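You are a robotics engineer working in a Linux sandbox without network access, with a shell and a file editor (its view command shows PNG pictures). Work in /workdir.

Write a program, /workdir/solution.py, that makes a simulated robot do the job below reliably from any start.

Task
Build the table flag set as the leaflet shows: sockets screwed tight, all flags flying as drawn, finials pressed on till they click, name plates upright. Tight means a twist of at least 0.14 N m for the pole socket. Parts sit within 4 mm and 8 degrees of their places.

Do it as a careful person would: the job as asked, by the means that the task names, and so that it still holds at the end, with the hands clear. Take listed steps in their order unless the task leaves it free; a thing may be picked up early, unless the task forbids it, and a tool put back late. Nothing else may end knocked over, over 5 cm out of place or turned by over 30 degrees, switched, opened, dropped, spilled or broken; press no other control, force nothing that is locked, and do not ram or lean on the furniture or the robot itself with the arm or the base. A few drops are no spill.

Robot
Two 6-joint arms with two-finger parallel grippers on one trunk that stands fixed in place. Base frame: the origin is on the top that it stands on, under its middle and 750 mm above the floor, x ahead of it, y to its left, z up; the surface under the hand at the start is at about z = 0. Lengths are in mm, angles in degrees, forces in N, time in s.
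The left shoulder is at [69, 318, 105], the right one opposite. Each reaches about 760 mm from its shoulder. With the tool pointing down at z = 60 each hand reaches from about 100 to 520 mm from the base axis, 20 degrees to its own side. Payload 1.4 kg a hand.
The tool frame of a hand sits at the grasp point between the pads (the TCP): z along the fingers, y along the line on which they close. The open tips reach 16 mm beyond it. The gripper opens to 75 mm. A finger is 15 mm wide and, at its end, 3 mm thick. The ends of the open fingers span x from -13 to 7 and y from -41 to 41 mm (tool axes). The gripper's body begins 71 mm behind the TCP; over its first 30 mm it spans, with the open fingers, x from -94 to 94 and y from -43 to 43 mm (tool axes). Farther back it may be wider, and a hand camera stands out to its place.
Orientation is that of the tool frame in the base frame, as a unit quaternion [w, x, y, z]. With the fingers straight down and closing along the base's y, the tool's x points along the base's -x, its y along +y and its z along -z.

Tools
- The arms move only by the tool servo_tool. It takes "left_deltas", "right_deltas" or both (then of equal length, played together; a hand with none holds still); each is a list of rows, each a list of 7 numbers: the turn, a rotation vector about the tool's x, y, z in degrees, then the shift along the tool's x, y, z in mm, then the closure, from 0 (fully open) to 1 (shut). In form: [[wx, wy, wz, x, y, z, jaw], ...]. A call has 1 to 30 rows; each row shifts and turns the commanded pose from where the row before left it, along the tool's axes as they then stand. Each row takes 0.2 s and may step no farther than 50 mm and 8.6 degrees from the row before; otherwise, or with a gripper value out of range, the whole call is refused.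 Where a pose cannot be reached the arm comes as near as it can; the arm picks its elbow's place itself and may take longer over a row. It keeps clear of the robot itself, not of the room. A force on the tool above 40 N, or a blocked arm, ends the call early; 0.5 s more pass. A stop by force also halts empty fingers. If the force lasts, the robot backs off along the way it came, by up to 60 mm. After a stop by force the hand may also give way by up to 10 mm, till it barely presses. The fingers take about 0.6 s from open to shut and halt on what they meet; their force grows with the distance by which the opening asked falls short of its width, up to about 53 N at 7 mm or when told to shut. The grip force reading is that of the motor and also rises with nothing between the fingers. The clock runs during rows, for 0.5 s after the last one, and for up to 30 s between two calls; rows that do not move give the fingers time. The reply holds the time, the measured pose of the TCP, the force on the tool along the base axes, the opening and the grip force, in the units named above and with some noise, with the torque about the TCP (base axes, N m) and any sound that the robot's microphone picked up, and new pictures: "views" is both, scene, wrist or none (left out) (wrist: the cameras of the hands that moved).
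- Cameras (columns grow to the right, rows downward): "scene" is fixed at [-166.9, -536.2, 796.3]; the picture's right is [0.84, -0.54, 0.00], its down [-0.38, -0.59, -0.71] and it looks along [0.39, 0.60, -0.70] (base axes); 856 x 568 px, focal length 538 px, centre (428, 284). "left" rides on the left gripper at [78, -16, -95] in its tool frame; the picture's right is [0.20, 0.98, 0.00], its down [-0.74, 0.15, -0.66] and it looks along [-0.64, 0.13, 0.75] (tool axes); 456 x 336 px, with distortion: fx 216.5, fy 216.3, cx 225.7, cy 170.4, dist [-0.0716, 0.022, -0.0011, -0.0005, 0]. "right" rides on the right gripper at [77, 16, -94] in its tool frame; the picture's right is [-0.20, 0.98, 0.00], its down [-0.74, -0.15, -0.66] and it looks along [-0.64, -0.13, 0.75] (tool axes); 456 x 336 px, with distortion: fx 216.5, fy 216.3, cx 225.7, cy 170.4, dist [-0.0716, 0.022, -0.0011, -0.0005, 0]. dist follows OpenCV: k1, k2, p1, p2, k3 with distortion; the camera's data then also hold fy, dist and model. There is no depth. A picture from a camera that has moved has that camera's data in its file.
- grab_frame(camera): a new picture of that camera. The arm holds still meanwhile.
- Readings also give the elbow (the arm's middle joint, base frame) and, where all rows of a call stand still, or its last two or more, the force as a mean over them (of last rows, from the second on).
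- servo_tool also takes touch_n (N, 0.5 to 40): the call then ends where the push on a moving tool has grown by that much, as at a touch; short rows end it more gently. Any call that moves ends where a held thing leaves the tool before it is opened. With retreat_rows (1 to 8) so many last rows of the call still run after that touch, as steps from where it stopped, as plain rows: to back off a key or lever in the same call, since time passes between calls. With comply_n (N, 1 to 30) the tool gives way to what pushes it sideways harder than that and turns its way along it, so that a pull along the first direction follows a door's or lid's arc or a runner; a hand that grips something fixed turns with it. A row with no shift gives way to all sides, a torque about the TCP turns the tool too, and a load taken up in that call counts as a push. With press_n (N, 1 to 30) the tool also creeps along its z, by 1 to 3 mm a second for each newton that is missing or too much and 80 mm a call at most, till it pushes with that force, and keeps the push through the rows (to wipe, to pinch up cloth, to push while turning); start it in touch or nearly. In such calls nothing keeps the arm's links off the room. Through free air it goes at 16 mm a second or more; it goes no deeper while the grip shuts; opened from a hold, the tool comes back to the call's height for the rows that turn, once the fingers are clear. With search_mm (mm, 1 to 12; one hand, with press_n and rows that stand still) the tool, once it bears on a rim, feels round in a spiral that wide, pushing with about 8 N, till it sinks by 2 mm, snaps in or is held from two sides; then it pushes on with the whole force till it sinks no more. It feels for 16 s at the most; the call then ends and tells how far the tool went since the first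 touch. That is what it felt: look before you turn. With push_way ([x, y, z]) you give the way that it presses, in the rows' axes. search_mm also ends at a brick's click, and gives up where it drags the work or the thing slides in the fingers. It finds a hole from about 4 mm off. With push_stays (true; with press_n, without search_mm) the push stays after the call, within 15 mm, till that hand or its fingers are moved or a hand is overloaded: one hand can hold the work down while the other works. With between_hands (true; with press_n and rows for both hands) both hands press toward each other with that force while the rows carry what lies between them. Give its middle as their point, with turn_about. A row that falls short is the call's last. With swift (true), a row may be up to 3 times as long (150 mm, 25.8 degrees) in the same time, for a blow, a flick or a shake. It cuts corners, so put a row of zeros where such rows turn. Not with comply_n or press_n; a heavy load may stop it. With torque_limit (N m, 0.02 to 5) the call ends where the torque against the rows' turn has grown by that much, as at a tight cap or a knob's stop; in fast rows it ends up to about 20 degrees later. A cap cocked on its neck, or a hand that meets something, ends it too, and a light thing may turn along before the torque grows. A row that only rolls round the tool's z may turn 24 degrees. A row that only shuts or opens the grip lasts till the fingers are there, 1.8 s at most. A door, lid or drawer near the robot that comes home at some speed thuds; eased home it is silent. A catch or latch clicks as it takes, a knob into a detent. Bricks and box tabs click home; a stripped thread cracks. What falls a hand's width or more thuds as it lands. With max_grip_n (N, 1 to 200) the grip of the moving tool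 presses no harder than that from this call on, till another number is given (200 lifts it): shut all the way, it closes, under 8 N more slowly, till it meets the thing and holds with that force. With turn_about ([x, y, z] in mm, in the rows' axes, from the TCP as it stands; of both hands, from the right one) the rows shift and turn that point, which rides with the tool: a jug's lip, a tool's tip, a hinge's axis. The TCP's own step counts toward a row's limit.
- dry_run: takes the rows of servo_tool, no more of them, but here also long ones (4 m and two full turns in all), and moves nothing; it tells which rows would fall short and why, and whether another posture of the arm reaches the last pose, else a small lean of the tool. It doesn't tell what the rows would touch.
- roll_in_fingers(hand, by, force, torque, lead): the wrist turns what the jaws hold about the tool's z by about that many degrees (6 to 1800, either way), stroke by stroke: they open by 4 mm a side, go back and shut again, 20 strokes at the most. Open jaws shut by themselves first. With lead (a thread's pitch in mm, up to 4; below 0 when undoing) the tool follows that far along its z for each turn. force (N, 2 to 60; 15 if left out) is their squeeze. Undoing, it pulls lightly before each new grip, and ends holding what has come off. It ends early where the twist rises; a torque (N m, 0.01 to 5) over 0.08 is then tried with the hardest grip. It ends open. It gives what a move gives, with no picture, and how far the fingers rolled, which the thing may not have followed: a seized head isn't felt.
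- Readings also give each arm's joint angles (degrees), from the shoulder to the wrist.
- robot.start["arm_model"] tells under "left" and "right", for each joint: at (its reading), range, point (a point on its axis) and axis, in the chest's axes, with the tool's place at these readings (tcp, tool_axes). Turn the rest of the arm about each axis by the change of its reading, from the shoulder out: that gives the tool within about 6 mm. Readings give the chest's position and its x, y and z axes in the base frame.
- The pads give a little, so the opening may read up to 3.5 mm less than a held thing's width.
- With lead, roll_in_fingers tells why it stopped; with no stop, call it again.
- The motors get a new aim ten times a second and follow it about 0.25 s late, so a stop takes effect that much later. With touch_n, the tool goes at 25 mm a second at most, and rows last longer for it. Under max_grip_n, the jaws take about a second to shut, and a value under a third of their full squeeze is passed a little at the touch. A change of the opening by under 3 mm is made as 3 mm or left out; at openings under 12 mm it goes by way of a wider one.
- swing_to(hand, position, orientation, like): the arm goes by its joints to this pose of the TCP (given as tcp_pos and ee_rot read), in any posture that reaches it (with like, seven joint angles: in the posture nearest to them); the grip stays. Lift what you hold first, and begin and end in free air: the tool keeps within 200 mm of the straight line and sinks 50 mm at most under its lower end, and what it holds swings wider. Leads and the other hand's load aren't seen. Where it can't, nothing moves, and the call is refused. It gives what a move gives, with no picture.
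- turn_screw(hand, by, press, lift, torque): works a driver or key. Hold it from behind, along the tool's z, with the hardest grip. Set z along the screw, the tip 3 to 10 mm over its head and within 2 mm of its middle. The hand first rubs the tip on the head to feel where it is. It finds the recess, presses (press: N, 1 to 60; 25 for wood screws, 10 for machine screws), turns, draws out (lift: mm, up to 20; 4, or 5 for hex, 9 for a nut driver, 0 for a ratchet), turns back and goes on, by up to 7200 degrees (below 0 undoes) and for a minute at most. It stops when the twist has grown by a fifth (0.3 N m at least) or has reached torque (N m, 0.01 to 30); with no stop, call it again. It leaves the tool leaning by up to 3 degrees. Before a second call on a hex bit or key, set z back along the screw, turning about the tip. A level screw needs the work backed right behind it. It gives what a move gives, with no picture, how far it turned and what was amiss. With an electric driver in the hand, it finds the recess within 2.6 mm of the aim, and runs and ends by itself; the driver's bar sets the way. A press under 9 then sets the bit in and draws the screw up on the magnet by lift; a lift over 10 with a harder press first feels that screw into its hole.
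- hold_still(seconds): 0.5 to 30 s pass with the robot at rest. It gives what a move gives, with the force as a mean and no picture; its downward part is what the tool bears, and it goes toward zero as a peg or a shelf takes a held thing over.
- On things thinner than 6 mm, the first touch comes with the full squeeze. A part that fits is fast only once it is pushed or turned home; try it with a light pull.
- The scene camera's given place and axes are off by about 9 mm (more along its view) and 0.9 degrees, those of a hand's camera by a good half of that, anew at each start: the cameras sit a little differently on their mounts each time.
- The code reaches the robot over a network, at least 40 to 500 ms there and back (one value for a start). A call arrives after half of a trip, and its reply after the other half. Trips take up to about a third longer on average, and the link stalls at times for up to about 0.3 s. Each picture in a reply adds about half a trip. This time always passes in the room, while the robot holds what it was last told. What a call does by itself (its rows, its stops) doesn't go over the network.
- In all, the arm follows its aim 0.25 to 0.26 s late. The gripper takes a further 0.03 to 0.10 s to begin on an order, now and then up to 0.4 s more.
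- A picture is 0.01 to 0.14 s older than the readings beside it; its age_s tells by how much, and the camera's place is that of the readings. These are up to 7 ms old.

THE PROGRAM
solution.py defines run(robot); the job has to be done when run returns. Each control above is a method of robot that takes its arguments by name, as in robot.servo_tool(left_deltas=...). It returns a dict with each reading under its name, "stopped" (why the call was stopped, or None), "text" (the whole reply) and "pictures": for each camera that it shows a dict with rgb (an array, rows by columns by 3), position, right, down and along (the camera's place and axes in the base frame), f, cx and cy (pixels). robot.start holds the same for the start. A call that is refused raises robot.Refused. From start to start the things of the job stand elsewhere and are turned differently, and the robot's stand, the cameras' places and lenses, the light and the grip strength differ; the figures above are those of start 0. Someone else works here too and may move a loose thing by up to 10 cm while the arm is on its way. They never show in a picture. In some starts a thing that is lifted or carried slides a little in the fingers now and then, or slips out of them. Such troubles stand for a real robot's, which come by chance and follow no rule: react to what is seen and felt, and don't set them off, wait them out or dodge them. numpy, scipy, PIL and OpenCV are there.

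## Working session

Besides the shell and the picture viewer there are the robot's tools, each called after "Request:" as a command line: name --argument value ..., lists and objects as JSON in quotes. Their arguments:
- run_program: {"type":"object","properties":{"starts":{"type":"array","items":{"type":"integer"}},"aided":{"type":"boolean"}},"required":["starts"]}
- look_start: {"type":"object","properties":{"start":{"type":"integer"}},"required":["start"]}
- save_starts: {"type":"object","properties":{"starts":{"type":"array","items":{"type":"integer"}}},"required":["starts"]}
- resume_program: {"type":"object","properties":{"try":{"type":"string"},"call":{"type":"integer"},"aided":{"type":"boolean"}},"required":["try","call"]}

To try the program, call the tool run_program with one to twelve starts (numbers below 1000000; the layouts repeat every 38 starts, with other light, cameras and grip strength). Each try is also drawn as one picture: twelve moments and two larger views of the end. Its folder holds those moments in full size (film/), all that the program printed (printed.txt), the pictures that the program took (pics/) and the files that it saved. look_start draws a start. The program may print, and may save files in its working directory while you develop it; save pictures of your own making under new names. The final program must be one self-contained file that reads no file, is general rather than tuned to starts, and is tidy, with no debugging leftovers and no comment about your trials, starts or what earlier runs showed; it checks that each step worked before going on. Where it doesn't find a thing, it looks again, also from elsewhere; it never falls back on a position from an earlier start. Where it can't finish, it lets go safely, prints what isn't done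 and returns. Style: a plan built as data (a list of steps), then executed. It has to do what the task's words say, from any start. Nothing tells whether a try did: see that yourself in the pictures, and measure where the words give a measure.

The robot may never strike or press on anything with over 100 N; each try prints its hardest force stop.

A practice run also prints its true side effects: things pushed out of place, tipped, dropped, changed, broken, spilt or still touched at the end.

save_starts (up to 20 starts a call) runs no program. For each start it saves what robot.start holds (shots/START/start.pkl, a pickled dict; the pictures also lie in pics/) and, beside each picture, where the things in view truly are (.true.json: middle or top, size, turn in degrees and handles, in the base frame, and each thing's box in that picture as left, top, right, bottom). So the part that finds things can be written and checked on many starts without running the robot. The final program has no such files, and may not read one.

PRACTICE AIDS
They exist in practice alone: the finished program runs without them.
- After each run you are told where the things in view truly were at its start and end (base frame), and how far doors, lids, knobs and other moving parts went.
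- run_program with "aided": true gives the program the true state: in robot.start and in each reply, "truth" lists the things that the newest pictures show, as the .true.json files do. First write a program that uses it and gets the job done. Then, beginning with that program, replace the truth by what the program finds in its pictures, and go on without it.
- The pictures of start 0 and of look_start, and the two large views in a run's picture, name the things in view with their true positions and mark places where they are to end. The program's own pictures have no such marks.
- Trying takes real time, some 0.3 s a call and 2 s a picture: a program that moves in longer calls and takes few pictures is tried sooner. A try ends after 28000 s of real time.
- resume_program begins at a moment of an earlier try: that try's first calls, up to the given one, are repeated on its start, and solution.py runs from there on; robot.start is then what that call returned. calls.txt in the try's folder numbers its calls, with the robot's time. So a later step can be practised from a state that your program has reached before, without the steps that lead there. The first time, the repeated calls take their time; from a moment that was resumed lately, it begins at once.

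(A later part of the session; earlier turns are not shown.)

```bash
cd /workdir && grep -n "^## fly\|^fly the\|^## pull" runs/043_start67/out.txt runs/043_start92/out.txt runs/043_start68/out.txt runs/040_start69/out.txt| cut -d/ -f2- | cut -c1-150; ./seg.sh 043_start67 585 8 170; ./seg.sh 043_start92 523 34 170
```

```text
043_start67/out.txt:6:## pull apart any flags that are stuck together 0
043_start67/out.txt:264:## fly the Germany flag 0
043_start67/out.txt:275:fly the Germany flag: no way is found to move the German flag
043_start67/out.txt:278:## fly the Germany flag 1
043_start67/out.txt:297:## fly the office flag 0
043_start67/out.txt:330:## fly the China flag 0
043_start92/out.txt:6:## pull apart any flags that are stuck together 0
043_start92/out.txt:245:## fly the Germany flag 0
043_start92/out.txt:248:fly the Germany flag: no way is found to move the German flag
043_start92/out.txt:250:## fly the office flag 0
043_start92/out.txt:296:fly the office flag: the office flag is not in its seat
043_start92/out.txt:298:## fly the China flag 0
043_start92/out.txt:324:## fly the Germany flag 1
043_start92/out.txt:365:fly the Germany flag: the right arm was stopped: stopped in row 16 (right hand): the held thing left the tool; the commanded p
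043_start92/out.txt:369:## fly the office flag 1
043_start92/out.txt:390:## fly the Germany flag 2
043_start68/out.txt:6:## pull apart any flags that are stuck together 0
043_start68/out.txt:334:## fly the Germany flag 0
043_start68/out.txt:342:fly the Germany flag: the German flag is not between the fingers
043_start68/out.txt:344:## fly the office flag 0
043_start68/out.txt:372:## fly the China flag 0
043_start68/out.txt:418:## fly the Germany flag 1
043_start68/out.txt:449:fly the Germany flag: the German flag sticks on its way down
043_start68/out.txt:455:## fly the Germany flag 2
043_start68/out.txt:475:fly the Germany flag: the German flag sticks on its way down
043_start68/out.txt:478:## fly the Germany flag 3
043_start68/out.txt:491:fly the Germany flag: the German flag sticks on its way down
043_start68/out.txt:497:## fly the Germany flag 4
040_start69/out.txt:6:## pull apart any flags that are stuck together 0
040_start69/out.txt:310:## fly the Germany flag 0
040_start69/out.txt:333:## fly the office flag 0
040_start69/out.txt:352:fly the office flag: the office flag is not between the fingers
040_start69/out.txt:354:## fly the China flag 0
040_start69/out.txt:380:## fly the office flag 1
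040_start69/out.txt:399:fly the office flag: the office flag sticks on its way down
040_start69/out.txt:405:## fly the office flag 2
040_start69/out.txt:423:fly the office flag: the office flag sticks on its way down
040_start69/out.txt:426:## fly the office flag 3
040_start69/out.txt:438:fly the office flag: the office flag sticks on its way down
040_start69/out.txt:444:## fly the office flag 4
== ck 585 clock 1788 cpu 142 next 0 fly the Germany flag
## fly the Germany flag 0
German flag scores 0.50 0.77 (known 0.50 0.77), 1.8 mm from where it was, lean 1
move: right cost 1.6 w 14.6 grasp at [ 5.04 -0. 37.71] tilt 30 goal [ 239.89 -119.52 119.27] lean 0
confirmed 0.07 0.51 [-0.09 -0.07 0.35 -0.03 -0.14 -0.15]
flag board seen 0.62 0.98 [-0.29 -0.77 0.15] [ 0.11 -0.02 -0.03]
pick miss [-0.49 1.42 0.37 0.07 0.1 0.15]
the German flag has slid in the fingers (0.30)
== ck 523 clock 1523 cpu 110 next 0 fly the Germany flag
## fly the Germany flag 0
German flag scores 0.55 0.72 (known 0.55 0.72), 2.3 mm from where it was, lean 90
TROUBLE at call 528 []
fly the Germany flag: no way is found to move the German flag
== ck 528 clock 1537 cpu 117 next 0 fly the office flag
## fly the office flag 0
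office flag scores 0.87 0.89 (known 0.87 0.89), 1.7 mm from where it was, lean 90
move: right cost 10.3 w 14.6 grasp at [-4.37 13.46 32.07] tilt 80 goal [273.56 125.61 119.34] lean 0
confirmed 0.92 0.91 [ 0.1 0.47 0.07 -0.17 0.07 -0.12]
flag board seen 0.53 0.83 [-1.53 -0.04 0.47] [-0.23 -0.07 -0.08]
pick miss [-0.55 1.41 1.01 0.51 -0.14 -0.13]
in hand: width 13.3 support 0.87 n 218 [ 0.78 -0.01 -0.58 0.5 -0.43 -1.91] [0.47 0.1 0.14 0.13 0.29 0.25]
flag board seen 0.40 0.89 [-1.99 0.39 0.57] [-0.21 0.02 -0.13]
move: right cost 3.7 w 14.6 grasp at [-5.28 14.63 30.54] tilt 79 goal [273.56 125.61 119.34] lean 0
flag yaw -150.0 14.6 22
in hand: width 13.3 support 0.86 n 220 [ 0.88 -0. 0.97 -0.45 0.93 0.39] [0.45 0.1 0.14 0.12 0.26 0.24]
side view 0.82 n 186 [ 3.28 0.19 -2.7 ] way [-0.9 0.11 0.43]
in hand: width 13.3 support 0.88 n 349 [-0.05 0.05 -0.11 0.17 -0.19 -0.13] [0.3 0.1 0.1 0.1 0.22 0.18]
top seen 0.89 n 179 [-8.6 1.57 0.62] [0.33 0.32 0.12] from foot [-7.67 2.63 -6.13]
peck [0. 0.] above [-0.13 -0.02 4.02] reached [-2.82 0.27 -0.58] [-3.63 0.7 -0.57] [ 0.3 -0.5 2.3]
in hand: width 13.3 support 0.85 n 219 [ 0.71 -0.1 0.04 -0.22 -0.6 0.33] [0.45 0.1 0.14 0.13 0.28 0.24]
no camera gets to see the place
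top seen 0.81 n 97 [-0.39 -0.06 -0.25] [0.91 0.81 0.25] from foot [-2.13 -0.93 -6.22]
side view 0.74 n 241 [-0.44 -0.47 -2.04] way [-0.83 0.13 0.55]
in hand: width 13.3 support 0.85 n 397 [-0.21 0.09 -0.07 0.02 -0.18 -0.22] [0.27 0.09 0.09 0.09 0.19 0.14]
top seen 0.86 n 172 [ 0.67 0.61 -2.98] [0.35 0.3 0.11] from foot [-1.31 -0.31 -9.12]
peck [0. 0.] above [0.43 0.88 3.17] reached [-4.16 1.23 2.52] [-6.35 1.23 2.91] [2.2 3.1 2.2]
in hand: width 13.3 support 0.83 n 219 [ 0.51 -0.05 0.3 -0.1 0.23 0.14] [0.44 0.1 0.14 0.13 0.29 0.24]
side view 0.78 n 254 [-1.21 -0.9 -1.16] way [-0.72 0.55 0.42]
in hand: width 13.3 support 0.85 n 404 [-0.65 0.06 -0.58 0.34 -0.33 -0.38] [0.24 0.09 0.1 0.09 0.17 0.1 ]
top seen 0.83 n 164 [-0.37 10.03 -2.44] [0.31 0.31 0.12] from foot [-0.14 11.21 -2.2 ]
peck [0. 0.] above [-0.42 -0.73 2.17] reached [ 1.39 -1.04 -13.6 ] [ 1.39 -1.04 -13.6 ] [0.3 0.6 2.4]
lower 31.759380496597203 [ 0.29 -1.5 -24.49 -0.35 0.19 -0.08] [-1.2 -0.8 2.2] 7.0 13.7
```

```bash
cd /workdir && sed -n '271,277p;282,297p' runs/043_start92/out.txt | grep -v "line up" | cut -c1-150 | sed 's/  */ /g'; echo ...; sed -n '352,368p' runs/043_start92/out.txt | grep -v "line up" | cut -c1-150| sed 's/  */ /g'; echo ...; sed -n '270,281p' runs/043_start67/out.txt | grep -v "line up" | cut -c1-150| sed 's/  */ /g'; echo; sed -n '335,342p' runs/043_start68/out.txt | cut -c1-150| sed 's/  */ /g'; python -c "
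from tt import *
track('043_start92','office',520,640);track('043_start67','german t',580,620)"
```

```text
 top seen 0.81 n 97 [-0.39 -0.06 -0.25] [0.91 0.81 0.25] from foot [-2.13 -0.93 -6.22]
 side view 0.74 n 241 [-0.44 -0.47 -2.04] way [-0.83 0.13 0.55]
 in hand: width 13.3 support 0.85 n 397 [-0.21 0.09 -0.07 0.02 -0.18 -0.22] [0.27 0.09 0.09 0.09 0.19 0.14]
 top seen 0.86 n 172 [ 0.67 0.61 -2.98] [0.35 0.3 0.11] from foot [-1.31 -0.31 -9.12]
 peck [0. 0.] above [0.43 0.88 3.17] reached [-4.16 1.23 2.52] [-6.35 1.23 2.91] [2.2 3.1 2.2]
 peck [0. 0.] above [-0.42 -0.73 2.17] reached [ 1.39 -1.04 -13.6 ] [ 1.39 -1.04 -13.6 ] [0.3 0.6 2.4]
 lower 31.759380496597203 [ 0.29 -1.5 -24.49 -0.35 0.19 -0.08] [-1.2 -0.8 2.2] 7.0 13.7
 lower 6.817768173956878 [ -0.04 -1.93 -49.34 -0.68 0.31 -0.06] [1.4 1.7 3.2] 6.6 13.7
 lower -4.631796689397618 [ -1.02 -1.11 -60.92 -0.2 0.15 0.03] [ 0.3 -0.9 2.8] 6.7 13.7
 flag seen 0.07 0.44 [-2.15 2.78 -0.59 1.91 -1.16 61.57]
 flag seen 0.06 0.32 [-1.49 1.79 0.45 -0.47 0.27 62.61]
 flag seen 0.06 0.32 [-0.82 1.32 0.29 1.13 0.83 70.68]
 office flag scores 0.03 0.24 (known 0.04 0.13), 161.2 mm from where it was, lean 82
the office flag is not where it was
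 office flag scores 0.84 0.87 (known 0.84 0.87), 2.1 mm from where it was, lean 90
 in seat? office flag -104.82634350128886 [ 56.46 50.32 -112.43]
 in seat? office flag -104.82634350128886 [ 56.46 50.32 -112.43]
TROUBLE at call 616 []
fly the office flag: the office flag is not in its seat
== ck 616 clock 1792 cpu 132 next 0 fly the China flag
...
 move: right cost 13.9 w 60 grasp at [ 2.31 12.28 29.99] tilt 90 goal [ 244.11 -439.48 16.86] lean 90
 in hand: width 59.8 support 0.96 n 117 [-0.04 -0. 0.31 0.06 -0.32 -0.08] [0.21 0.12 0.37 0.47 0.83 0.33]
 set down miss [-0.87 0.05 -0.07 0.08 -0.04 -0.1 ]
 German flag scores 0.50 0.81 (known 0.50 0.81), 3.9 mm from where it was, lean 90
 move: right cost 9.4 w 14.6 grasp at [-4.37 13.46 32.07] tilt 80 goal [271.36 20.63 119.07] lean 0
 confirmed 0.96 0.97 [-0.06 -0.15 -0.21 0.03 -0.1 -0.09]
 pick miss [-1.56 -0.36 0.84 -0.06 0.04 -0.05]
 in hand: width 13.3 support 0.91 n 180 [ 2.27 0.08 0.45 -0.21 -0.51 -1.24] [0.39 0.1 0.13 0.13 0.29 0.21]
 move: right cost 3.1 w 14.6 grasp at [-5.9 16.66 30.12] tilt 79 goal [271.36 20.63 119.07] lean 0
 flag yaw -110.0 14.6 22
TROUBLE at call 743 ['stopped in row 16 (right hand): the held thing left the tool; the commanded pose is now the measured one']
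fly the Germany flag: the right arm was stopped: stopped in row 16 (right hand): the held thing left the tool; the commanded pose is now the measured 
TROUBLE at call 744 []
back off: the German flag is not between the fingers
== ck 744 clock 2162 cpu 156 next 0 fly the office flag
...
 pick miss [-0.49 1.42 0.37 0.07 0.1 0.15]
the German flag has slid in the fingers (0.30)
 in hand: width 14.0 support 0.48 n 154 [ 5.12 -0.32 -7.17 -0.71 -10.03 -7.02] [1.37 0.18 0.56 0.25 1.49 0.08]
 flag board seen 0.74 0.98 [-0.75 -1.05 0.11] [ 0.11 -0.03 0.02]
TROUBLE at call 600 []
fly the Germany flag: no way is found to move the German flag
 in hand: width 14.0 support 0.54 n 150 [ 0.91 0.53 -0.02 -1.01 1.53 0.45] [0.53 0.12 0.48 0.15 0.54 0.08]
== ck 602 clock 1829 cpu 146 next 0 fly the Germany flag
## fly the Germany flag 1
 move: right cost 2.4 w 14.6 grasp at [ 6.65 1.37 45.38] tilt 22 goal [ 239.89 -119.52 119.27] lean 0
 flag yaw 1.516326056334526e-14 14.6 28

 German flag scores 0.94 0.96 (known 0.94 0.96), 0.8 mm from where it was, lean 91
 move: right cost 13.8 w 14.6 grasp at [-4.33 13.34 47.33] tilt 70 goal [349.39 131.06 118.9 ] lean 0
 confirmed 0.10 0.92 [ 0.26 0.04 -0.01 -0.11 -0.15 -0.03]
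 flag board seen 0.09 0.86 [ 1.06 -0.38 -0.28] [-0.1 0. 0.01]
 line up 0.4 1.6911331711364583 [-0.05 -0.15 -0.14 -0.13 0.03 -0.15] 89
 pick miss [-0.62 -1.4 0.37 -0.1 0.15 0.02]
TROUBLE at call 627 []
fly the Germany flag: the German flag is not between the fingers
523 (229, -222, 12, 53, 90); 542 (232, -220, 50, 53, 89); 547 (269, 161, 230, 120, 1); 559 (262, 164, 230, 119, 0); 572 (261, 163, 221, 119, 2); 574 (261, 163, 220, 119, 2); 589 (180, 183, 4, 105, 90); 
582 (348, -302, 37, -90, 1); 592 (347, -302, 37, -91, 1); 600 (346, -301, 77, -97, 0); 602 (346, -301, 90, -97, 0); 606 (201, -136, 246, -149, 10); 
```

```bash
cd /workdir && cat > e25.py <<'E'
from ed import *
# 1 poles
sub('o_poles','''    def in_mouth(self):
        """Whether the pole passes through the mouth of the socket, and not beside its neck."""''','''    def in_mouth(self, most_gap=np.inf):
        """Whether the pole passes through the mouth of the socket: not beside its neck, and with its foot no higher than most_gap over it."""''')
sub('o_poles','< 6.5 and gap < 4','< 6.5 and gap < most_gap')
sub('o_poles','super().peck() and self.in_mouth()','super().peck() and self.in_mouth(4)')
# 2 boards
between('l_handling','        if (best.score > 0.6 * SURE and kind.colours or best.support > 0.6)','            reversed_pole','''        board_moved = board and not known.support > 0.75 and not in_place(cell, board, views, spot)
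        needed = 0.8 if kind is POLE and lean(best.pose) > 45 and not alike(best.pose, thing.pose, kind) else 0.6
        if (best.score > 0.6 * SURE and kind.colours or best.support > needed) and length(best.middle() - spot) < 2 * reach and not board_moved:
''')
sub('l_handling','''                thing.pose = lettering_up(thing, views)
''','''                thing.pose = lettering_up(thing, views)
            elif kind in PLATES and board:  # its rack hides its foot
                standing = shift(z=board.pose[Z, 3] + BOARD_TOP - thing.pose[Z, 3]) @ thing.pose
                thing.pose = fit_thing(kind, standing, views, others, (3, 3, 0.2, 3, 3, 3)).pose
''')
sub('l_handling','        if board and not kind.colours:\n','        if board_moved or board and not kind.colours:\n')
sub('l_handling','''def confirm(cell, thing, view, views):''','''def in_place(cell, stand, views, point):
    seen = sight_stand(cell, stand, views, point)
    return seen.support > 0.5 and length(carry(seen.pose @ inverse(stand.pose), [point])[0] - point) < 6


def confirm(cell, thing, view, views):''')
between('l_handling','    board_shows = board and','    thing.missed = thing.missed[:-1]','''    before = board and sight_stand(cell, board, [view], thing.middle())
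    take_hold(arm, thing, move)
    taken = arm.tool
    arm.glide(shift(z=rise) @ taken, 8)
    view = check_grip(arm)
    if before and before.support > 0.6:
        after = sight_stand(cell, board, [view], taken[:3, 3])
        if after.support < 0.3:
            arm.glide(taken, 4)
            let_go(arm)
            cell.lost.add(board)
            raise Trouble(f"the {thing.kind.name} sticks in its {board.kind.name}")
        if length((carry(after.pose @ inverse(before.pose), [taken[:3, 3]])[0] - taken[:3, 3])[:2]) > 4:
            cell.lost.add(board)
''')
sub('l_handling','''        if not holder:
            views = locate(cell, thing)
            thing.pose = squared_up(thing.pose) if kind in (SOCKET, FINIAL, POLE) else thing.pose
''','''        if not holder:
            views = locate(cell, thing)
            thing.pose = ready_pose(cell, thing)
''')
sub('l_handling','''def fetch(cell, kind, errand_for, k):''','''def ready_pose(cell, thing):
    """The pose for which grips on a thing are planned: a round part is squared up, and a plate on the base tipped away from the flags."""
    if thing.kind in PLATES and lean(thing.pose) < 25 and cell.base.distance(thing.pose[None, :3, 3])[0] < 5:
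        return thing.pose @ turn(X, 5 * np.sign(thing.pose[:3, X] @ cell.base.pose[:3, X]) - np.degrees(thing.pose[Z, Y]))
    return squared_up(thing.pose) if thing.kind in (SOCKET, FINIAL, POLE) else thing.pose


def fetch(cell, kind, errand_for, k):''')
# 3 slip away
between('i_cell','        for _ in range(6):\n            if space.clearance','    def rise(','''        for count in range(7):
            start = arm.joints
            if space.clearance(start)[0] > 8:
                arm.renew_aim(200)
            stops = space.route(arm.joints, posture)
            if stops:
                if arm.stale == np.inf:
                    line = np.linspace(arm.joints, stops[0], 30)
                    stops = [line[np.r_[space.clearance(line[:-1]) > 11, True].argmax()]]
                arm.opening = arm.opening if opening is None else opening
                if arm.travel(stops) and np.allclose(stops[-1], posture):
                    return
            elif count or space.clearance(start)[0] > TRAVEL_MARGIN:
                break
            if not stops or count and arm.stale == np.inf and np.abs(arm.joints - start).max() < 4:
                self.slip_away(arm, space)
        raise Trouble(f"the {arm.name} arm finds no free way")

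    def slip_away(self, arm, space):
        """Takes an arm a little way out of a tight corner, in any direction in which the robot will follow."""
        start = arm.joints
        ends = start + 8 * self.rng.normal(size=(300, 6))
        gaps = np.array([space.clearance(start + share * (ends - start)) for share in (0.15, 0.3, 0.5, 0.75, 1)])
        tools = arm.frames(ends)[:, 6]
        room = gaps[-1] + sum(gap_between(moved_balls(tools, balls), space.other) for balls in (GUARDED_HULL, FINGER_HULL)).clip(None, 200) / 4
        free = (gaps.min(0) > min(space.clearance(start)[0] - 1, 8)) & (arm.leeway(ends) > 2)
        for posture in cheap_first(ends, np.where(free, -room, np.inf), 12)[0]:
            if arm.first_short(arm.aims_for(np.linspace(start, posture, 7)[1:])[0]) is None and arm.travel([posture]):
                return

''')
# 4 plates
sub('r_plates','''DIP, PROUD, LOOSE = 7.0, 5.3, 8.0  # degrees: a plate's first corner goes ahead; its other corner rests on the slot's end; it leans on the slot's side''',
 '''DIP, PROUD = 7.0, 5.3  # degrees: a plate's first corner goes ahead; its other corner rests on the slot's end
LETTERING = 20.2  # the height of its middle line''')
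between('r_plates','def plate_stance(','def stand_plate(','''def lettering(plate, view):
    """How the lettering of a plate runs in a view: its dip toward the plate's x, how much too high it seems, and how clear it is."""
    x, z = np.meshgrid(np.arange(-42, 42.1, 0.5), np.arange(8, 38.1, 0.5))
    face = np.copysign(2, carry(inverse(plate.pose), [view.camera[:3, 3]])[0, Y])
    pixels = view.pixels(carry(plate.pose, np.dstack([x, np.full_like(x, face), z]).reshape(-1, 3))).reshape(*x.shape, 2)
    light = np.float32(np.log(sample(view.rgb, pixels).mean(-1) + 10))
    ink = cv2.morphologyEx(light, cv2.MORPH_BLACKHAT, np.ones((1, 9))).clip(0, 0.4) * (cv2.erode(sample(view.open, pixels), np.ones((5, 9))) > 250)
    dips, heights = grid(np.arange(-9, 9.1, 0.5), np.arange(15, 29.1, 0.25))
    scores = np.array([(np.interp(np.abs(z - height + np.radians(dip) * x), (3, 7.5, 10, 12), (1, -1, -1, 0)) * ink).mean() for dip, height in zip(dips, heights)])
    return dips[scores.argmax()], heights[scores.argmax()] - LETTERING, 100 * scores.max()


def plate_stance(cell, plate):
    """Reads a plate in its slot from the side. Gives the end that is lower and the sense of its lean (1, -1 or 0 each), or None if it isn't there."""
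    point, views = plate.middle(), []
    for _ in range(3):
        views.append(cell.look_at(point, 180, skip=[plate], apart_from=views, square_to=plate.pose[:3, X], elevation=33))
        view = by_base(cell, views[-1], point)
        eye, (dip, rise, clearness) = unit(view.camera[:3, 3] - point) @ plate.pose[:3, :3], lettering(plate, view)
        aside = -rise * eye[Y] / max(eye[Z], 0.55 * abs(eye[Y]))
        print("    lettering", dip, rise, clearness, "aside", aside, "way", eye, view is views[-1])
        if view is not views[-1] and clearness > 1.4 and abs(eye[Y]) > 0.5:
            return (np.sign(dip), 0) if abs(dip) > 3.2 else (0, -np.sign(aside) * (abs(aside) > 2.3))
    return None


''')
between('r_plates','    for slide in (6, 9, 12, 12):',None,'''    let_go_at = 0.35 * np.degrees(level[Z, Y])  # the hand leans away from the flags, but a plate that is left so may tip
    for slide in (6, 9, 12, 12):
        if not level_plate(arm, cell.base.pose @ level, end, slide):
            continue
        seated = arm.tool
        push(arm, 0, plate.pose @ turn(X, let_go_at - np.degrees(plate.pose[Z, Y])) @ arm.grasp)
        let_go(arm)
        plate.pose, cell.mounted[plate.kind, k] = seat(cell, SLOTS[k], PLATE_SEATED) @ turn(Z, 180 * (level[X, X] < 0)), plate
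        arm.glide(seated @ shift(z=-APPROACH), 8)
        sight_base(cell, [arm.look()], plate.middle())
        seated, stance = inverse(cell.base.pose) @ seated, plate_stance(cell, plate)
        if stance is None:
            return check_seat(cell, plate.kind, k)
        lower_end, leaning = stance
        if not lower_end and (not leaning or slide > 9):
            return
        del cell.mounted[plate.kind, k]
        cell.go(arm, arm.postures(cell.base.pose @ seated @ shift(z=-APPROACH)), 26)
        sight_base(cell, [arm.look()], plate.middle())
        plate.pose = dipped(cell.base.pose @ level, lower_end, 0, PROUD)
        take_hold(arm, plate, Move(0, arm, PLATE_GRIPS, inverse(plate.pose) @ cell.base.pose @ seated, plate.pose))
        let_go_at, end = let_go_at - 2 * leaning, lower_end or end
    raise Trouble(f"the {plate.kind.name} doesn't go down into its slot")
''')
# 5 flags
sub('p_flags','''    move = fetch(cell, FLAGS[k], flag_errand, k)
    arm = move.arm
''','''    cell.zones = [obstacle("end of a cloth", [box((60, 97), (-5, 5), (2, 58))], other.pose) for other in cell.all(*FLAGS) if other in cell.mounted.values()]
    move = fetch(cell, FLAGS[k], flag_errand, k)
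    arm = move.arm
''')
sub('m_fitting','''        self.arrive()
        for series in range(4):
            self.aside, misses = np.zeros(2), []
            arm.renew_aim(120)
            sight_line = self.take_sight(series > 0)
''','''        self.arrive()
        felt = -np.inf  # how high the part has stood on the rim
        for series in range(4):
            self.aside, misses = np.zeros(2), []
            arm.renew_aim(120)
            sight_line = self.take_sight(series > 0)
            if self.target is not self.cell.base:
                self.target.pose = shift(z=np.clip(felt - 0.5 - (self.target.pose @ self.at_rim)[Z, 3], 0, 5)) @ self.target.pose
''')
sub('m_fitting','''                    if self.peck():
                        return
''','''                    if self.peck():
                        return
                    felt = self.part.pose[Z, 3]
''')
E
python e25.py; grep -n "cell.lost\|self.lost" src/*.py | cut -c1-140
```

```text
src/i_cell.py:31:        self.lost, self.troubles = set(), 0  # the things that seem to have moved; the troubles of the step at hand
src/l_handling.py:255:            cell.lost.add(board)
src/l_handling.py:258:            cell.lost.add(board)
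src/m_fitting.py:16:        cell.lost.add(cell.base)
src/m_fitting.py:123:            cell.lost.add(min(cell.all(POLE), key=lambda pole: pole.distance(target.pose[None, :3, 3])))
src/s_plan.py:64:    for thing in list(cell.lost):
src/s_plan.py:67:    cell.lost.clear()
```

```bash
cd /workdir && python - <<'E'
from ed import *
sub('l_handling','''        if length((carry(after.pose @ inverse(before.pose), [taken[:3, 3]])[0] - taken[:3, 3])[:2]) > 4:
            cell.lost.add(board)
''','''        dragged = after.pose @ inverse(before.pose)
        if after.support > 0.6 and length((dragged @ taken - taken)[:2, 3]) > 3.5:
            move_along(cell, board, dragged @ board.pose)
''')
sub('m_fitting','[Z, 3], 0, 5)) @ self.target.pose','[Z, 3], 0, 4)) @ self.target.pose')
E
python build.py dev.py x3.py; cat fake.py; grep -n "== ck" runs/040_start69/out.txt | awk -F: '$1>375 && $1<445' | cut -c1-80
```

```text
# a kinematic stand-in for the robot (no contacts), to try code paths offline from a checkpoint
import build; build.build((),'S.py')
from off import *
import S,copy
RGB={'mahogany':(95,50,40),'brass':(170,125,35),'steel':(135,135,138),'wood':(185,155,105),'pale':(200,200,195),'sleeve':(200,200,195),'red':(170,25,25),'blue':(25,45,130),'black':(20,20,20),'grey':(105,110,115),'grip':(45,45,45),None:(150,130,100)}
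class Fake:
    class Refused(Exception): pass
    def __init__(s,cell):
        s.cell=cell; s.n=0; s.clock=0; s.rng=np.random.default_rng(0); s.shots=[]; s.slide=None
        s.world=[Thing(t.kind,t.pose.copy()) for t in cell.things[3:] if t is not UNSEEN and t.kind.name!='leaflet']
        s.cmd={a.name:links(a.stated_root,a.aim)[6] for a in cell.arms}; s.q={a.name:a.read.copy() for a in cell.arms}; s.way={a.name:a.way.copy() for a in cell.arms}
        s.w={a.name:a.width for a in cell.arms}; s.held={a.name:None for a in cell.arms}; s.err={a.name:np.eye(4) for a in cell.arms}; s.faces={}
        cell.robot=s
        for a in cell.arms:
            a.robot=s
            if a.held: t=min(s.world,key=lambda t:np.abs(t.pose-a.held.pose).sum()); s.held[a.name]=(t,inverse(s.tool(a))@t.pose)
    def tool(s,a): return s.err[a.name]@a.frames(a.build.true_joints(s.q[a.name],s.way[a.name]))[6]
    def reply(s,**k):
        r=dict(clock=s.clock,stopped=None,text='',heard='snap',**k); s.n+=1
        for a in s.cell.arms:
            q,m,n=s.q[a.name],-a.side,a.name
            r.update({n+'_joint angles':[m*q[0],q[1],0,q[2],q[3],m*q[4]+90,m*q[5]],n+'_tcp_pos':links(a.stated_root,q)[6,:3,3],n+'_gripper_width':s.w[n],n+'_wrist_force':[0,0,0],n+'_wrist_torque':[0,0,0],n+'_grasp_force':0})
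        return r
    def move(s,a):
        n=a.name; aim=solve_joints(a.stated_root,s.cmd[n]); assert np.isfinite(aim).all(); f=friction(aim); new=np.clip(s.q[n],aim-f,aim+f)
        s.way[n]=np.clip(s.way[n]+(new-s.q[n])/.15,-1,1); s.q[n]=new
        if s.held[n]: s.held[n][0].pose=s.tool(a)@s.held[n][1]
    def dry_run(s,**k): return dict(text='')
    def swing_to(s,hand,position,orientation,like):
        a=next(a for a in s.cell.arms if a.name==hand); s.cmd[hand]=pose(Rotation.from_quat(np.roll(orientation,-1)).as_matrix(),position); s.move(a); s.clock+=1.5; return s.reply()
    def servo_tool(s,views=None,**k):
        a=next(a for a in s.cell.arms if a.name+'_deltas' in k); n=a.name; rows=k[n+'_deltas']; s.clock+=.2*len(rows)+.9
        for row in rows:
            s.cmd[n]=twist(untwist(s.cmd[n]@twist(row[3:6]+row[:3]))); s.move(a); w=75*(1-row[6])
            if w==0 and not s.held[n] and s.w[n]>1:
                pad=carry(s.tool(a),[(-2,0,8)]); t=min((t for t in s.world if t.kind in PARTS),key=lambda t:t.distance(pad)[0])
                if t.distance(pad)[0]<3:
                    at=inverse(s.tool(a))@t.pose
                    if s.slide is not None: at=shift(-2,0,7)@twist(s.slide)@shift(2,0,-7)@at
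                    s.held[n]=(t,at); s.w[n]=a.grips.width if 0 else {POLE:7.1,SOCKET:17,FINIAL:14.5}.get(t.kind,3.5 if t.kind in PLATES else 14)
            if w>0: s.held[n]=None
            if not s.held[n]: s.w[n]=w
        return s.reply(pictures={n:s.picture(a)} if views else {})
    def picture(s,a):
        cam=inverse(s.tool(a)@a.build.camera); im=np.full((336*2,456*2,3),160,np.uint8); items=[p for t in s.world for p in t.pieces()]
        for b in s.cell.arms: items+=gripper_pieces(s.tool(b),s.w[b.name])
        def order(p): mid=carry(p[1],[p[0].middle])[0]; return -length(carry(cam,[mid])[0])-1000*(p[0].radius>95 and p[0].high[2]<25)
        for solid,T in sorted(items,key=order):
            if solid is PALM: continue
            if id(solid) not in s.faces: h=ConvexHull(solid.corners); s.faces[id(solid)]=(h.simplices,h.equations[:,:3])
            tri,nor=s.faces[id(solid)]; c=carry(cam@T,solid.corners); nc=nor@(cam@T)[:3,:3].T; nw=nor@T[:3,:3].T
            for t,n1,n2 in zip(tri,nc,nw):
                p=c[t]
                if n1@p[0]<0 and p[:,2].max()>21:
                    if p[:,2].min()<20: p=clip_near(p)
                    u=(p[:,:2]/p[:,2:]*216.5+(225.7,170.4))*2+.5
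                    cv2.fillConvexPoly(im,cv2.convexHull(np.round(u*8).astype(np.int32)),[float(x*(.85+.25*n2@(.5,.4,.75))) for x in RGB[solid.colour]],cv2.LINE_8,3)
        im=cv2.GaussianBlur(cv2.resize(im,(456,336),interpolation=cv2.INTER_AREA),(0,0),.7)/a.gains+s.rng.normal(0,2.5,(336,456,3))
        s.shots.append(np.clip(im,0,255).astype(np.uint8)); return dict(rgb=s.shots[-1],f=216.5,cx=225.7,cy=170.4)
def start(run,ck):
    cell=load(run,ck); return cell,Fake(cell)
379:== ck 744 clock 2089 cpu 123 next 0 fly the office flag
404:== ck 786 clock 2203 cpu 127 next 0 fly the office flag
425:== ck 814 clock 2270 cpu 130 next 0 fly the office flag
443:== ck 836 clock 2322 cpu 131 next 0 fly the office flag
```

```bash
cd /workdir && cat > t119.py <<'E'
from fake import *
import io,contextlib,sys,traceback
def go(run,ck,f,*a,show=('move','flag yaw','lettering','TROU','slip')):
    cell,R=start(run,ck); o=io.StringIO(); t=time.time()
    with contextlib.redirect_stdout(o):
        try: f(cell,*a)
        except Trouble as e: print('TROUBLE',e)
        except Exception: print('TROUBLE',traceback.format_exc().replace('\n',' | '))
    print(run,ck,f'{time.time()-t:.0f}s'); [print('  ',' '.join(l.split())[:400 if 'TROU' in l else 150]) for l in o.getvalue().split('\n') if any(s in l for s in show)]
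    return cell,R
if __name__=='__main__':
    go('043_start68',811,hang_flag,2); go('040_start69',744,hang_flag,1)
    go('043_start90',983,stand_plate,1,show=('move','letter','TROU','plate scores','pick miss'))
    cell,R=start('043_start88',[int(f[-8:-4]) for f in sorted(__import__('glob').glob('runs/043_start88/ck_*'))if int(f[-8:-4])>=265][0])
    arm=cell.arms[1]; sp=cell.space(arm,beside=cell.arms[0].joints); a=arm.joints; t=time.time(); cell.slip_away(arm,sp); print(a,arm.joints,sp.clearance([a,arm.joints]),time.time()-t)
E
python t119.py
```

```text
043_start68 811 87s
   TROUBLE no way is found to move the German flag
040_start69 744 8s
   move: right cost 19.6 w 14.6 grasp at [-4.4 13.5 20.1] tilt 80 goal [334.8 36.2 119.3] lean 0
   move: right cost 11.3 w 14.6 grasp at [-3.5 10.9 19.6] tilt 80 goal [334.8 36.2 119.3] lean 0
   flag yaw -140.00000000000006 14.6 22
043_start90 983 4s
   Germany plate scores 1.00 1.00 (known 1.00 1.00), 1.0 mm from where it was, lean 0
   move: right cost 3.3 w 3.8 grasp at [-3.7 0. 32.5] tilt 10 goal [210.7 80.4 23.1] lean 4
   pick miss [-0.1 -0.3 0. -0.1 0. -0. ]
   move: right cost 2.7 w 3.8 grasp at [-3.9 -0.4 33.3] tilt 10 goal [210.7 80.4 23.1] lean 4
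   lettering 9.0 6.800000000000001 0.10774342213729814 aside 9.628538135451842 way [ 0.3 -0.8 0.5] False
   lettering 2.0 -5.199999999999999 0.07849642645738913 aside 8.20849457068715 way [0.1 0.8 0.5] False
   lettering 6.5 8.8 0.0995033298158909 aside -0.37705228894963844 way [0.3 0. 0.9] False
   Germany plate scores 0.81 0.81 (known 0.81 0.81), 3.1 mm from where it was, lean 2
[77.1 21.8 76.4 85.7 35.5 70.3] [84.7  5.5 67.6 84.5 48.2 64.8] [-20.  30.] 0.14632868766784668
```

```bash
cd /workdir && python - <<'E'
from ed import *
between('p_flags','''    cell.zones = [obstacle("end of a cloth"''','''    move = fetch(cell, FLAGS[k], flag_errand, k)''','''    if (FLAGS[k - 1], k - 1) in cell.mounted:
        fly_flag(cell, k - 1, 25, 65)  # the end of its cloth leaves no room for a finger
''')
sub('p_flags','''        hang_flag(cell, k)
    fly_flag(cell, k)
''','''        hang_flag(cell, k)
    fly_flag(cell, k)
    if (FLAGS[k - 1], k - 1) in cell.mounted:
        fly_flag(cell, k - 1)
''')
E
cat > t120.py <<'E'
from t119 import *
def aside(cell,k):
    f=cell.mounted[FLAGS[k-1],k-1]; w=min(cell.robot.world,key=lambda t:np.abs(t.pose-f.pose).sum())
    print('move push',best_push(cell,k-1,0,65)[0].name)
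    f.pose=w.pose=f.pose@turn(Z,55); hang_flag(cell,k)
go('043_start68',811,aside,2); go('040_start69',744,aside,1)
E
python t120.py
```

```text
043_start68 811 5s
   move push left
   move: right cost 13.3 w 14.6 grasp at [-4.3 13.3 23.3] tilt 70 goal [349.4 131.1 118.9] lean 0
   move: right cost 5.0 w 14.6 grasp at [-3.6 11.2 22.2] tilt 70 goal [349.4 131.1 118.9] lean 0
   flag yaw -169.99999999999997 14.6 22
040_start69 744 8s
   move push left
   move: right cost 12.0 w 14.6 grasp at [-5.6 11.5 19.4] tilt 80 goal [334.8 36.2 119.3] lean 0
   move: right cost 3.9 w 14.6 grasp at [-4.5 9.4 19.1] tilt 80 goal [334.8 36.2 119.3] lean 0
   flag yaw -160.00000000000003 14.6 22
```

```bash
cd /workdir
ls runs | grep "start\(56\|60\|74\|94\|98\|112\)\|^042"; cat x6.py | head -60; grep -h "tug\|tangle\|meet" runs/042_start56/out.txt | cut -c1-150 | sed 's/  */ /g' | head -60
```

```text
037_start56
037_start60
039_start56
039_start60
039_start74
041_start56
041_start60
041_start74
042_start56
042_start60
042_start63
042_start72
042_start74
042_start79
042_start80
042_start81
042_start82
042_start83
042_start84
042_start85
# experiments by start number
N=int(os.getcwd().split('start')[-1]) if 'start' in os.getcwd() else 0
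_make_plan=make_plan
CAP_CLOCK=1300
if N in (56,60,74): LAST_STAGE=2
elif N==72: LAST_STAGE=3; CAP_CLOCK=1500
else:
    def make_plan(): return [s for s in _make_plan() if s.stage in (0,1,7)]
    def fly_flag(*a): pass
    _pick=pick; DROPPED=set(); RNG=np.random.default_rng(N)
    def pick(cell,thing,move,views,rise):
        _pick(cell,thing,move,views,rise); arm=move.arm
        if thing.kind.name in DROPPED: return
        DROPPED.add(thing.kind.name)
        ms=list(itertools.islice(resting_moves(cell,thing,[(arm,arm.grips,arm.grasp[None],np.zeros(1))],thing.kind.rests[0],[0]),8))
        m=ms[RNG.integers(len(ms))]
        if N in (63,79):
            print('EXP table stop'); set_down(cell,m,LIFT); return
        print('EXP let fall at',m.goal[:3,3])
        cell.go(arm,arm.solve(shift(z=35)@m.goal@arm.grasp))
        arm.glide(shift(z=RNG.uniform(25,70))@m.goal@turn(X,RNG.choice((-15,15)))@arm.grasp,8)
        arm.opening=14; arm.drive([arm.aim]*3); arm.opening=0; arm.drive([arm.aim]*4)
        check_grip(arm)
 tangle right German flag office flag True [-0.01 -0.95 -0.33] [-0.18 0.09 0.98]
 meet right 4.960699983396526 1.2 [56.73 -0. 9.09]
 tug 8 0.0 apart 7.3 [ 1.24 -0.71 -7.34 -1.57 1.12 -0.4 ] [ 1.9 2.1 -0.7] [-0.7 -3.8 -0.2] 13.5 0.8
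 tug 8 16.0 apart 18.3 [ -4.17 -1.45 -20.95 -4.01 14.49 0.29] [ 1.9 2.1 -0.7] [-2.9 -3.1 -3.1] 13.5 0.8
 tug 8 -16.0 apart 1.8 [ 8.08 -2.34 0.99 -0.54 -8.89 -1.59] [ 1.9 2.1 -0.7] [-2.3 -4.7 0.2] 13.5 1.1
 tug 8 16.0 apart 20.0 [ -3.7 -1.22 -22.61 -4.28 13.48 -0.05] [ 1.9 2.1 -0.7] [-2.3 -2.3 -4.9] 13.5 0.8
 tug 8 -16.0 apart 4.0 [ 9.04 -2.25 -1.04 -1.16 -8.96 -1.83] [ 1.9 2.1 -0.7] [-1.9 -2.2 -2.8] 13.5 1.1
 tug 8 16.0 apart 21.4 [ -3.71 -0.95 -24.07 -4.35 13.06 -0.22] [ 1.9 2.1 -0.7] [-0.5 -6. -1.4] 13.5 0.8
 tug 8 -16.0 apart 6.1 [10.08 -2.51 -2.84 -1.56 -9.08 -2. ] [ 1.9 2.1 -0.7] [-1.6 -5.3 -1.3] 13.5 1.1
 tug 8 0.0 apart 18.2 [ -5.28 -1.12 -21.24 -3.44 1.4 -0.11] [1.6 4.6 1.6] [-1.5 -8.1 3. ] 13.2 0.8
 tug 16 0.0 apart 22.2 [ 0.4 -3.59 -23.49 -4.73 2.34 -0.93] [4.4 7.3 3.5] [ -3.3 -16.2 3.9] 13.2 0.8
 tug 16 16.0 apart 30.8 [ -5.27 -4.47 -34.61 -6.54 14.98 -0.34] [4.4 7.3 3.5] [ -7.9 -5.4 -10.4] 13.2 0.8
 tug 16 -16.0 apart 23.0 [ 10.25 -6.88 -20.85 -5.26 -6.94 -1.9 ] [4.4 7.3 3.5] [-2.5 -9.5 -1.2] 13.2 2.7
 tug 16 16.0 apart 32.6 [ -3.69 -4.04 -35.99 -6.99 14.14 -0.83] [4.4 7.3 3.5] [ -4.6 -4.2 -11.4] 13.2 0.8
 tug 16 -16.0 apart 25.5 [ 10.45 -5.98 -23.36 -5.81 -7.21 -2.09] [4.4 7.3 3.5] [ -1.9 -11.6 1.3] 13.2 2.4
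 tug 16 16.0 apart 34.8 [ -4.74 -4.01 -38.68 -7.28 13.85 -0.8 ] [4.4 7.3 3.5] [ -2.4 -11.6 -1.1] 13.2 0.8
 tug 16 -16.0 apart 28.3 [ 11.82 -5.66 -25.83 -6.26 -7.62 -2.27] [4.4 7.3 3.5] [-3.7 -6.8 -4.9] 13.2 2.2
 tug 16 0.0 apart 37.1 [ -9. -1.69 -42.63 -7.71 2.84 1.19] [3.7 9.5 2.6] [ -2.9 -12.7 0.3] 13.2 0.8
 tug 23 0.0 apart 38.6 [ -2.87 -4.03 -42.07 -8.57 3.05 -0.02] [ 3.7 12.9 3.8] [ -3.2 -15.4 0.1] 13.2 0.8
```

```bash
cd /workdir && cat > t121.py <<'E'
import off
from off import *
import glob,matplotlib
E
python -c "import matplotlib" 2>&1 | tail -1; cat > t121.py <<'E'
from off import *
import glob
from vv import *
np.set_printoptions(precision=1,suppress=True,linewidth=170)
ims=[]
for run in ('042_start56','042_start60','042_start74'):
    ck=sorted(int(f[-8:-4]) for f in glob.glob(f'runs/{run}/ck_*'))[1]; cell=load(run,ck); fl=cell.all(*FLAGS); print(run,ck)
    for f in fl:
        print('  ',f.kind.name,'foot',f.pose[:3,3],'x',f.pose[:3,0],'z',f.pose[:3,2])
    spots=np.column_stack(grid(np.linspace(7,91,85),[0],np.linspace(2,58,57)))
    for a in fl:
        for b in fl:
            if a is not b:
                T=inverse(b.pose)@a.pose; g=FLAGS[0].solids[0].distance(carry(T,spots)); m=g<0
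                if g.min()<-1: print('     cloth of',a.kind.name,'in sleeve of',b.kind.name,'depth',g.min().round(1),'cloth x',spots[m,0].min(),spots[m,0].max(),'z',spots[m,2].min(),spots[m,2].max(),'| sleeve z',carry(T,spots[m])[:,2].min().round(),carry(T,spots[m])[:,2].max().round(),'normal in sleeve frame',T[:3,1],'axis in cloth frame',inverse(T)[:3,2],'its x',inverse(T)[:3,0])
    mid=np.mean([f.middle() for f in fl],0)
    cs=[c for c in calls(run) if c>ck][:6]
    for c in cs[:4]: ims.append(shot(vload(run,c),mid,85,330,[],f'{run[-2:]} {c}'))
cv2.imwrite('v/a.png',mont(ims,4))
E
python t121.py
```

```text
ModuleNotFoundError: No module named 'matplotlib'Traceback (most recent call last):
  File "/workdir/t121.py", line 7, in <module>
    ck=sorted(int(f[-8:-4]) for f in glob.glob(f'runs/{run}/ck_*'))[1]; cell=load(run,ck); fl=cell.all(*FLAGS); print(run,ck)
                                                                             ~~~~^^^^^^^^
TypeError: load() takes 1 positional argument but 2 were given
```

```bash
cd /workdir && sed -i 's/^from off import \*/import off/; s/cell=load(run,ck)/cell=off.load(run,ck)/' t121.py && python t121.py && echo ok
```

```text
042_start56 134
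   Chinese flag foot [ 504.  -310.7   14.3] x [-0.6 -0.8 -0.1] z [-0.8  0.6  0. ]
   German flag foot [ 341.6 -166.6  337.5] x [-0.4  0.8 -0.5] z [-0.9 -0.5 -0.1]
   office flag foot [317.8 -68.7 271.5] x [-0.4  0.4  0.8] z [ 0.3 -0.8  0.6]
042_start60 67
   office flag foot [ 280.7 -216.3    7.2] x [-0. -1. -0.] z [-0. -0.  1.]
   German flag foot [ 390.5 -310.7   15.3] x [-0.8  0.6 -0. ] z [ 0.6  0.8 -0. ]
   Chinese flag foot [ 469.7 -223.6   14.8] x [-0.3 -1.  -0. ] z [-1.   0.3  0. ]
     cloth of Chinese flag in sleeve of German flag depth -7.2 cloth x 50.0 91.0 z 20.0 49.0 | sleeve z 15.0 60.0 normal in sleeve frame [-0.  1. -0.] axis in cloth frame [-0.9 -0.  -0.4] its x [-0.4 -0.   0.9]
042_start74 116
   Chinese flag foot [ 358.3 -311.8   16.7] x [-0.7  0.7 -0. ] z [0.7 0.7 0. ]
   German flag foot [ 304.5 -311.    16.1] x [-1.   0.3  0. ] z [ 0.3  1.  -0. ]
   office flag foot [ 235.1 -276.    15.3] x [ 1.  -0.2 -0. ] z [-0.2 -1.   0. ]
     cloth of Chinese flag in sleeve of German flag depth -7.1 cloth x 50.0 71.0 z 2.0 22.0 | sleeve z 38.0 60.0 normal in sleeve frame [ 0.  1. -0.] axis in cloth frame [ 0.4 -0.   0.9] its x [ 0.9  0.  -0.4]
     cloth of German flag in sleeve of office flag depth -6.7 cloth x 68.0 83.0 z 2.0 13.0 | sleeve z 0.0 11.0 normal in sleeve frame [-0.  1.  0.] axis in cloth frame [-0.1  0.  -1. ] its x [-1.  -0.   0.1]
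     cloth of office flag in sleeve of German flag depth -6.6 cloth x 67.0 84.0 z 2.0 24.0 | sleeve z 0.0 22.0 normal in sleeve frame [-0.  1.  0.] axis in cloth frame [ 0.1  0.  -1. ] its x [-1.  -0.  -0.1]
ok
```

View /workdir/v/a.png

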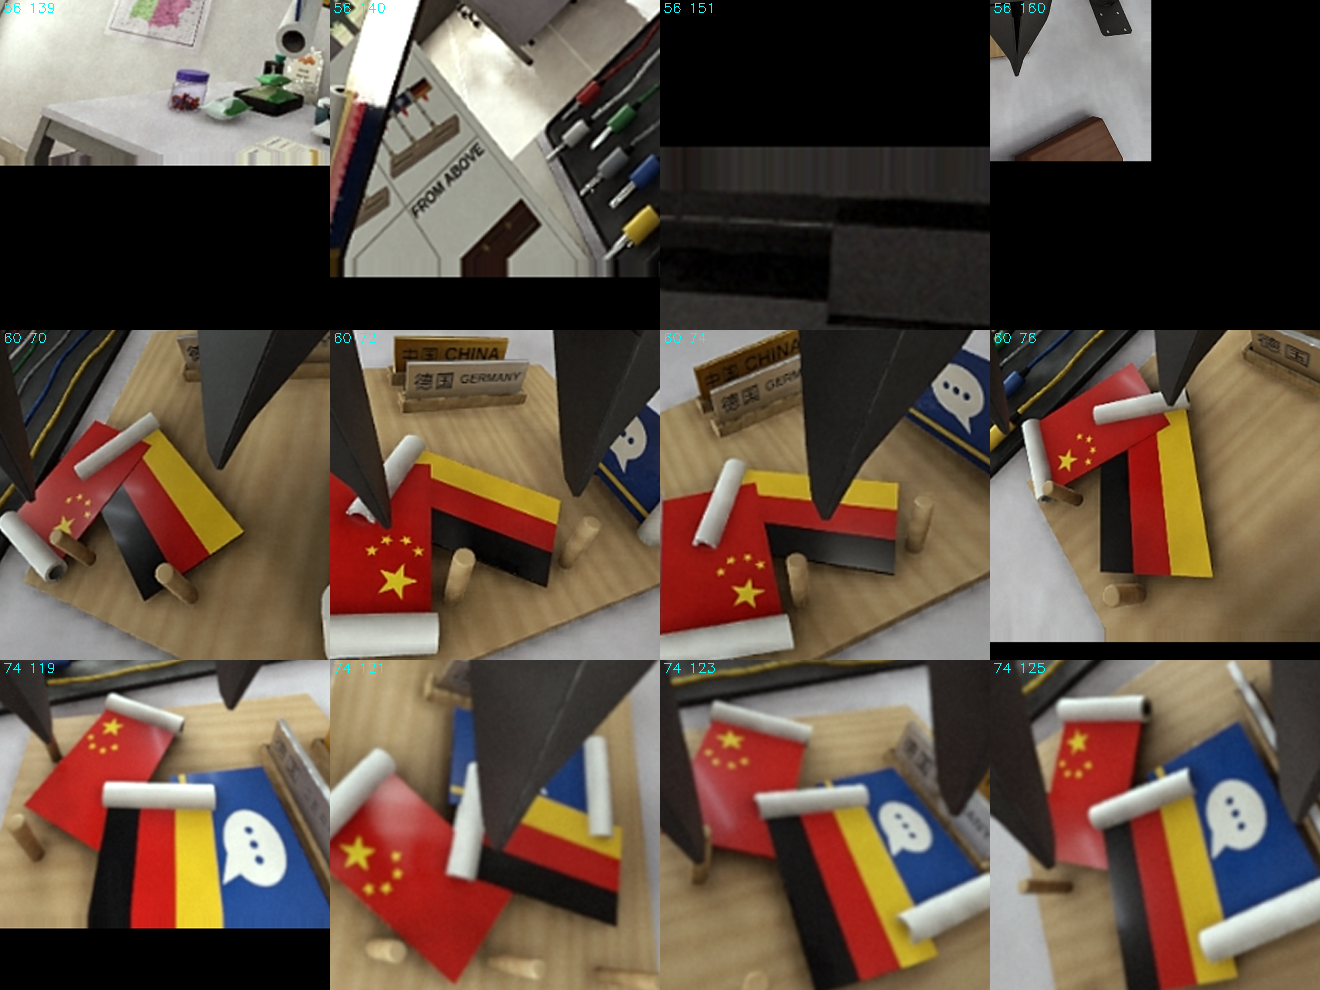

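```bash
cd /workdir && ls runs/04[12]_start{56,60,74}/ck_* | tr '\n' ' ' | sed 's/runs\///g'; cat > t122.py <<'E'
import off,glob,sys
from vv import *
np.set_printoptions(precision=1,suppress=True,linewidth=170)
COL={'Chinese flag':(0,0,255),'office flag':(255,0,0),'German flag':(0,140,180)}
def plan_view(cell,extra=(),s=2.2,n=440):
    fl=cell.all(*FLAGS); mid=np.mean([f.middle() for f in fl if lean(f.pose)>45],0); im=np.full((n,n,3),255,np.uint8)
    def px(p): return np.int32(np.column_stack([n/2-(p[:,1]-mid[1])*s,n/2-(p[:,0]-mid[0])*s]))
    for t in cell.things:
        if t.kind in (FLAG_BOARD,LEADS,*PLATES,*FLAGS):
            for so in t.kind.solids: cv2.polylines(im,[cv2.convexHull(px(carry(t.pose,so.corners)))],True,COL.get(t.kind.name,(120,120,120)),1)
    for pts,c in extra: cv2.polylines(im,[cv2.convexHull(px(pts))],True,c,2)
    return im
if __name__=='__main__':
  ims=[]
  for run in ('041_start56','042_start60','041_start74'):
    ck=[k for k in sorted(int(f[-8:-4]) for f in glob.glob(f'runs/{run}/ck_*')) if k>60][0]; cell=off.load(run,ck); fl=cell.all(*FLAGS); print(run,ck)
    spots=np.column_stack(grid(np.linspace(7,91,85),[0],np.linspace(2,58,57)))
    for a in fl:
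        for b in fl:
            if a is not b:
                T=inverse(b.pose)@a.pose; g=FLAGS[0].solids[0].distance(carry(T,spots)); m=g<0
                if g.min()<-1: print('     cloth of',a.kind.name,'in sleeve of',b.kind.name,'depth',g.min().round(1),'cloth x',spots[m,0].min(),spots[m,0].max(),'z',spots[m,2].min(),spots[m,2].max(),'| sleeve z',carry(T,spots[m])[:,2].min().round(),carry(T,spots[m])[:,2].max().round())
    ims.append(plan_view(cell))
  cv2.imwrite('v/a.png',mont(ims,3))
E
python t122.py && echo ok
```

```text
041_start56/ck_0063.pkl 041_start56/ck_0100.pkl 041_start56/ck_0101.pkl 041_start56/ck_0102.pkl 041_start56/ck_0103.pkl 041_start56/ck_0104.pkl 041_start60/ck_0073.pkl 041_start60/ck_0143.pkl 041_start60/ck_0144.pkl 041_start60/ck_0145.pkl 041_start60/ck_0146.pkl 041_start60/ck_0147.pkl 041_start74/ck_0124.pkl 041_start74/ck_0234.pkl 041_start74/ck_0373.pkl 041_start74/ck_0376.pkl 041_start74/ck_0530.pkl 041_start74/ck_0567.pkl 042_start56/ck_0063.pkl 042_start56/ck_0134.pkl 042_start56/ck_0146.pkl 042_start56/ck_0160.pkl 042_start56/ck_0280.pkl 042_start56/ck_0292.pkl 042_start60/ck_0063.pkl 042_start60/ck_0067.pkl 042_start60/ck_0102.pkl 042_start60/ck_0104.pkl 042_start60/ck_0216.pkl 042_start60/ck_0335.pkl 042_start60/ck_0418.pkl 042_start74/ck_0063.pkl 042_start74/ck_0116.pkl 042_start74/ck_0141.pkl 042_start74/ck_0196.pkl 042_start74/ck_0329.pkl 042_start74/ck_0401.pkl 042_start74/ck_0496.pkl 041_start56 63
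     cloth of German flag in sleeve of office flag depth -6.6 cloth x 65.0 91.0 z 4.0 18.0 | sleeve z 34.0 60.0
042_start60 63
numpy/_core/fromnumeric.py:3860: RuntimeWarning: Mean of empty slice.
  return _methods._mean(a, axis=axis, dtype=dtype,
numpy/_core/_methods.py:144: RuntimeWarning: invalid value encountered in scalar divide
  ret = ret.dtype.type(ret / rcount)
Traceback (most recent call last):
  File "/workdir/t122.py", line 23, in <module>
    ims.append(plan_view(cell))
               ~~~~~~~~~^^^^^^
  File "/workdir/t122.py", line 10, in plan_view
    for so in t.kind.solids: cv2.polylines(im,[cv2.convexHull(px(carry(t.pose,so.corners)))],True,COL.get(t.kind.name,(120,120,120)),1)
                                                              ~~^^^^^^^^^^^^^^^^^^^^^^^^^^
  File "/workdir/t122.py", line 7, in px
    def px(p): return np.int32(np.column_stack([n/2-(p[:,1]-mid[1])*s,n/2-(p[:,0]-mid[0])*s]))
                                                            ~~~^^^
IndexError: invalid index to scalar variable.
```

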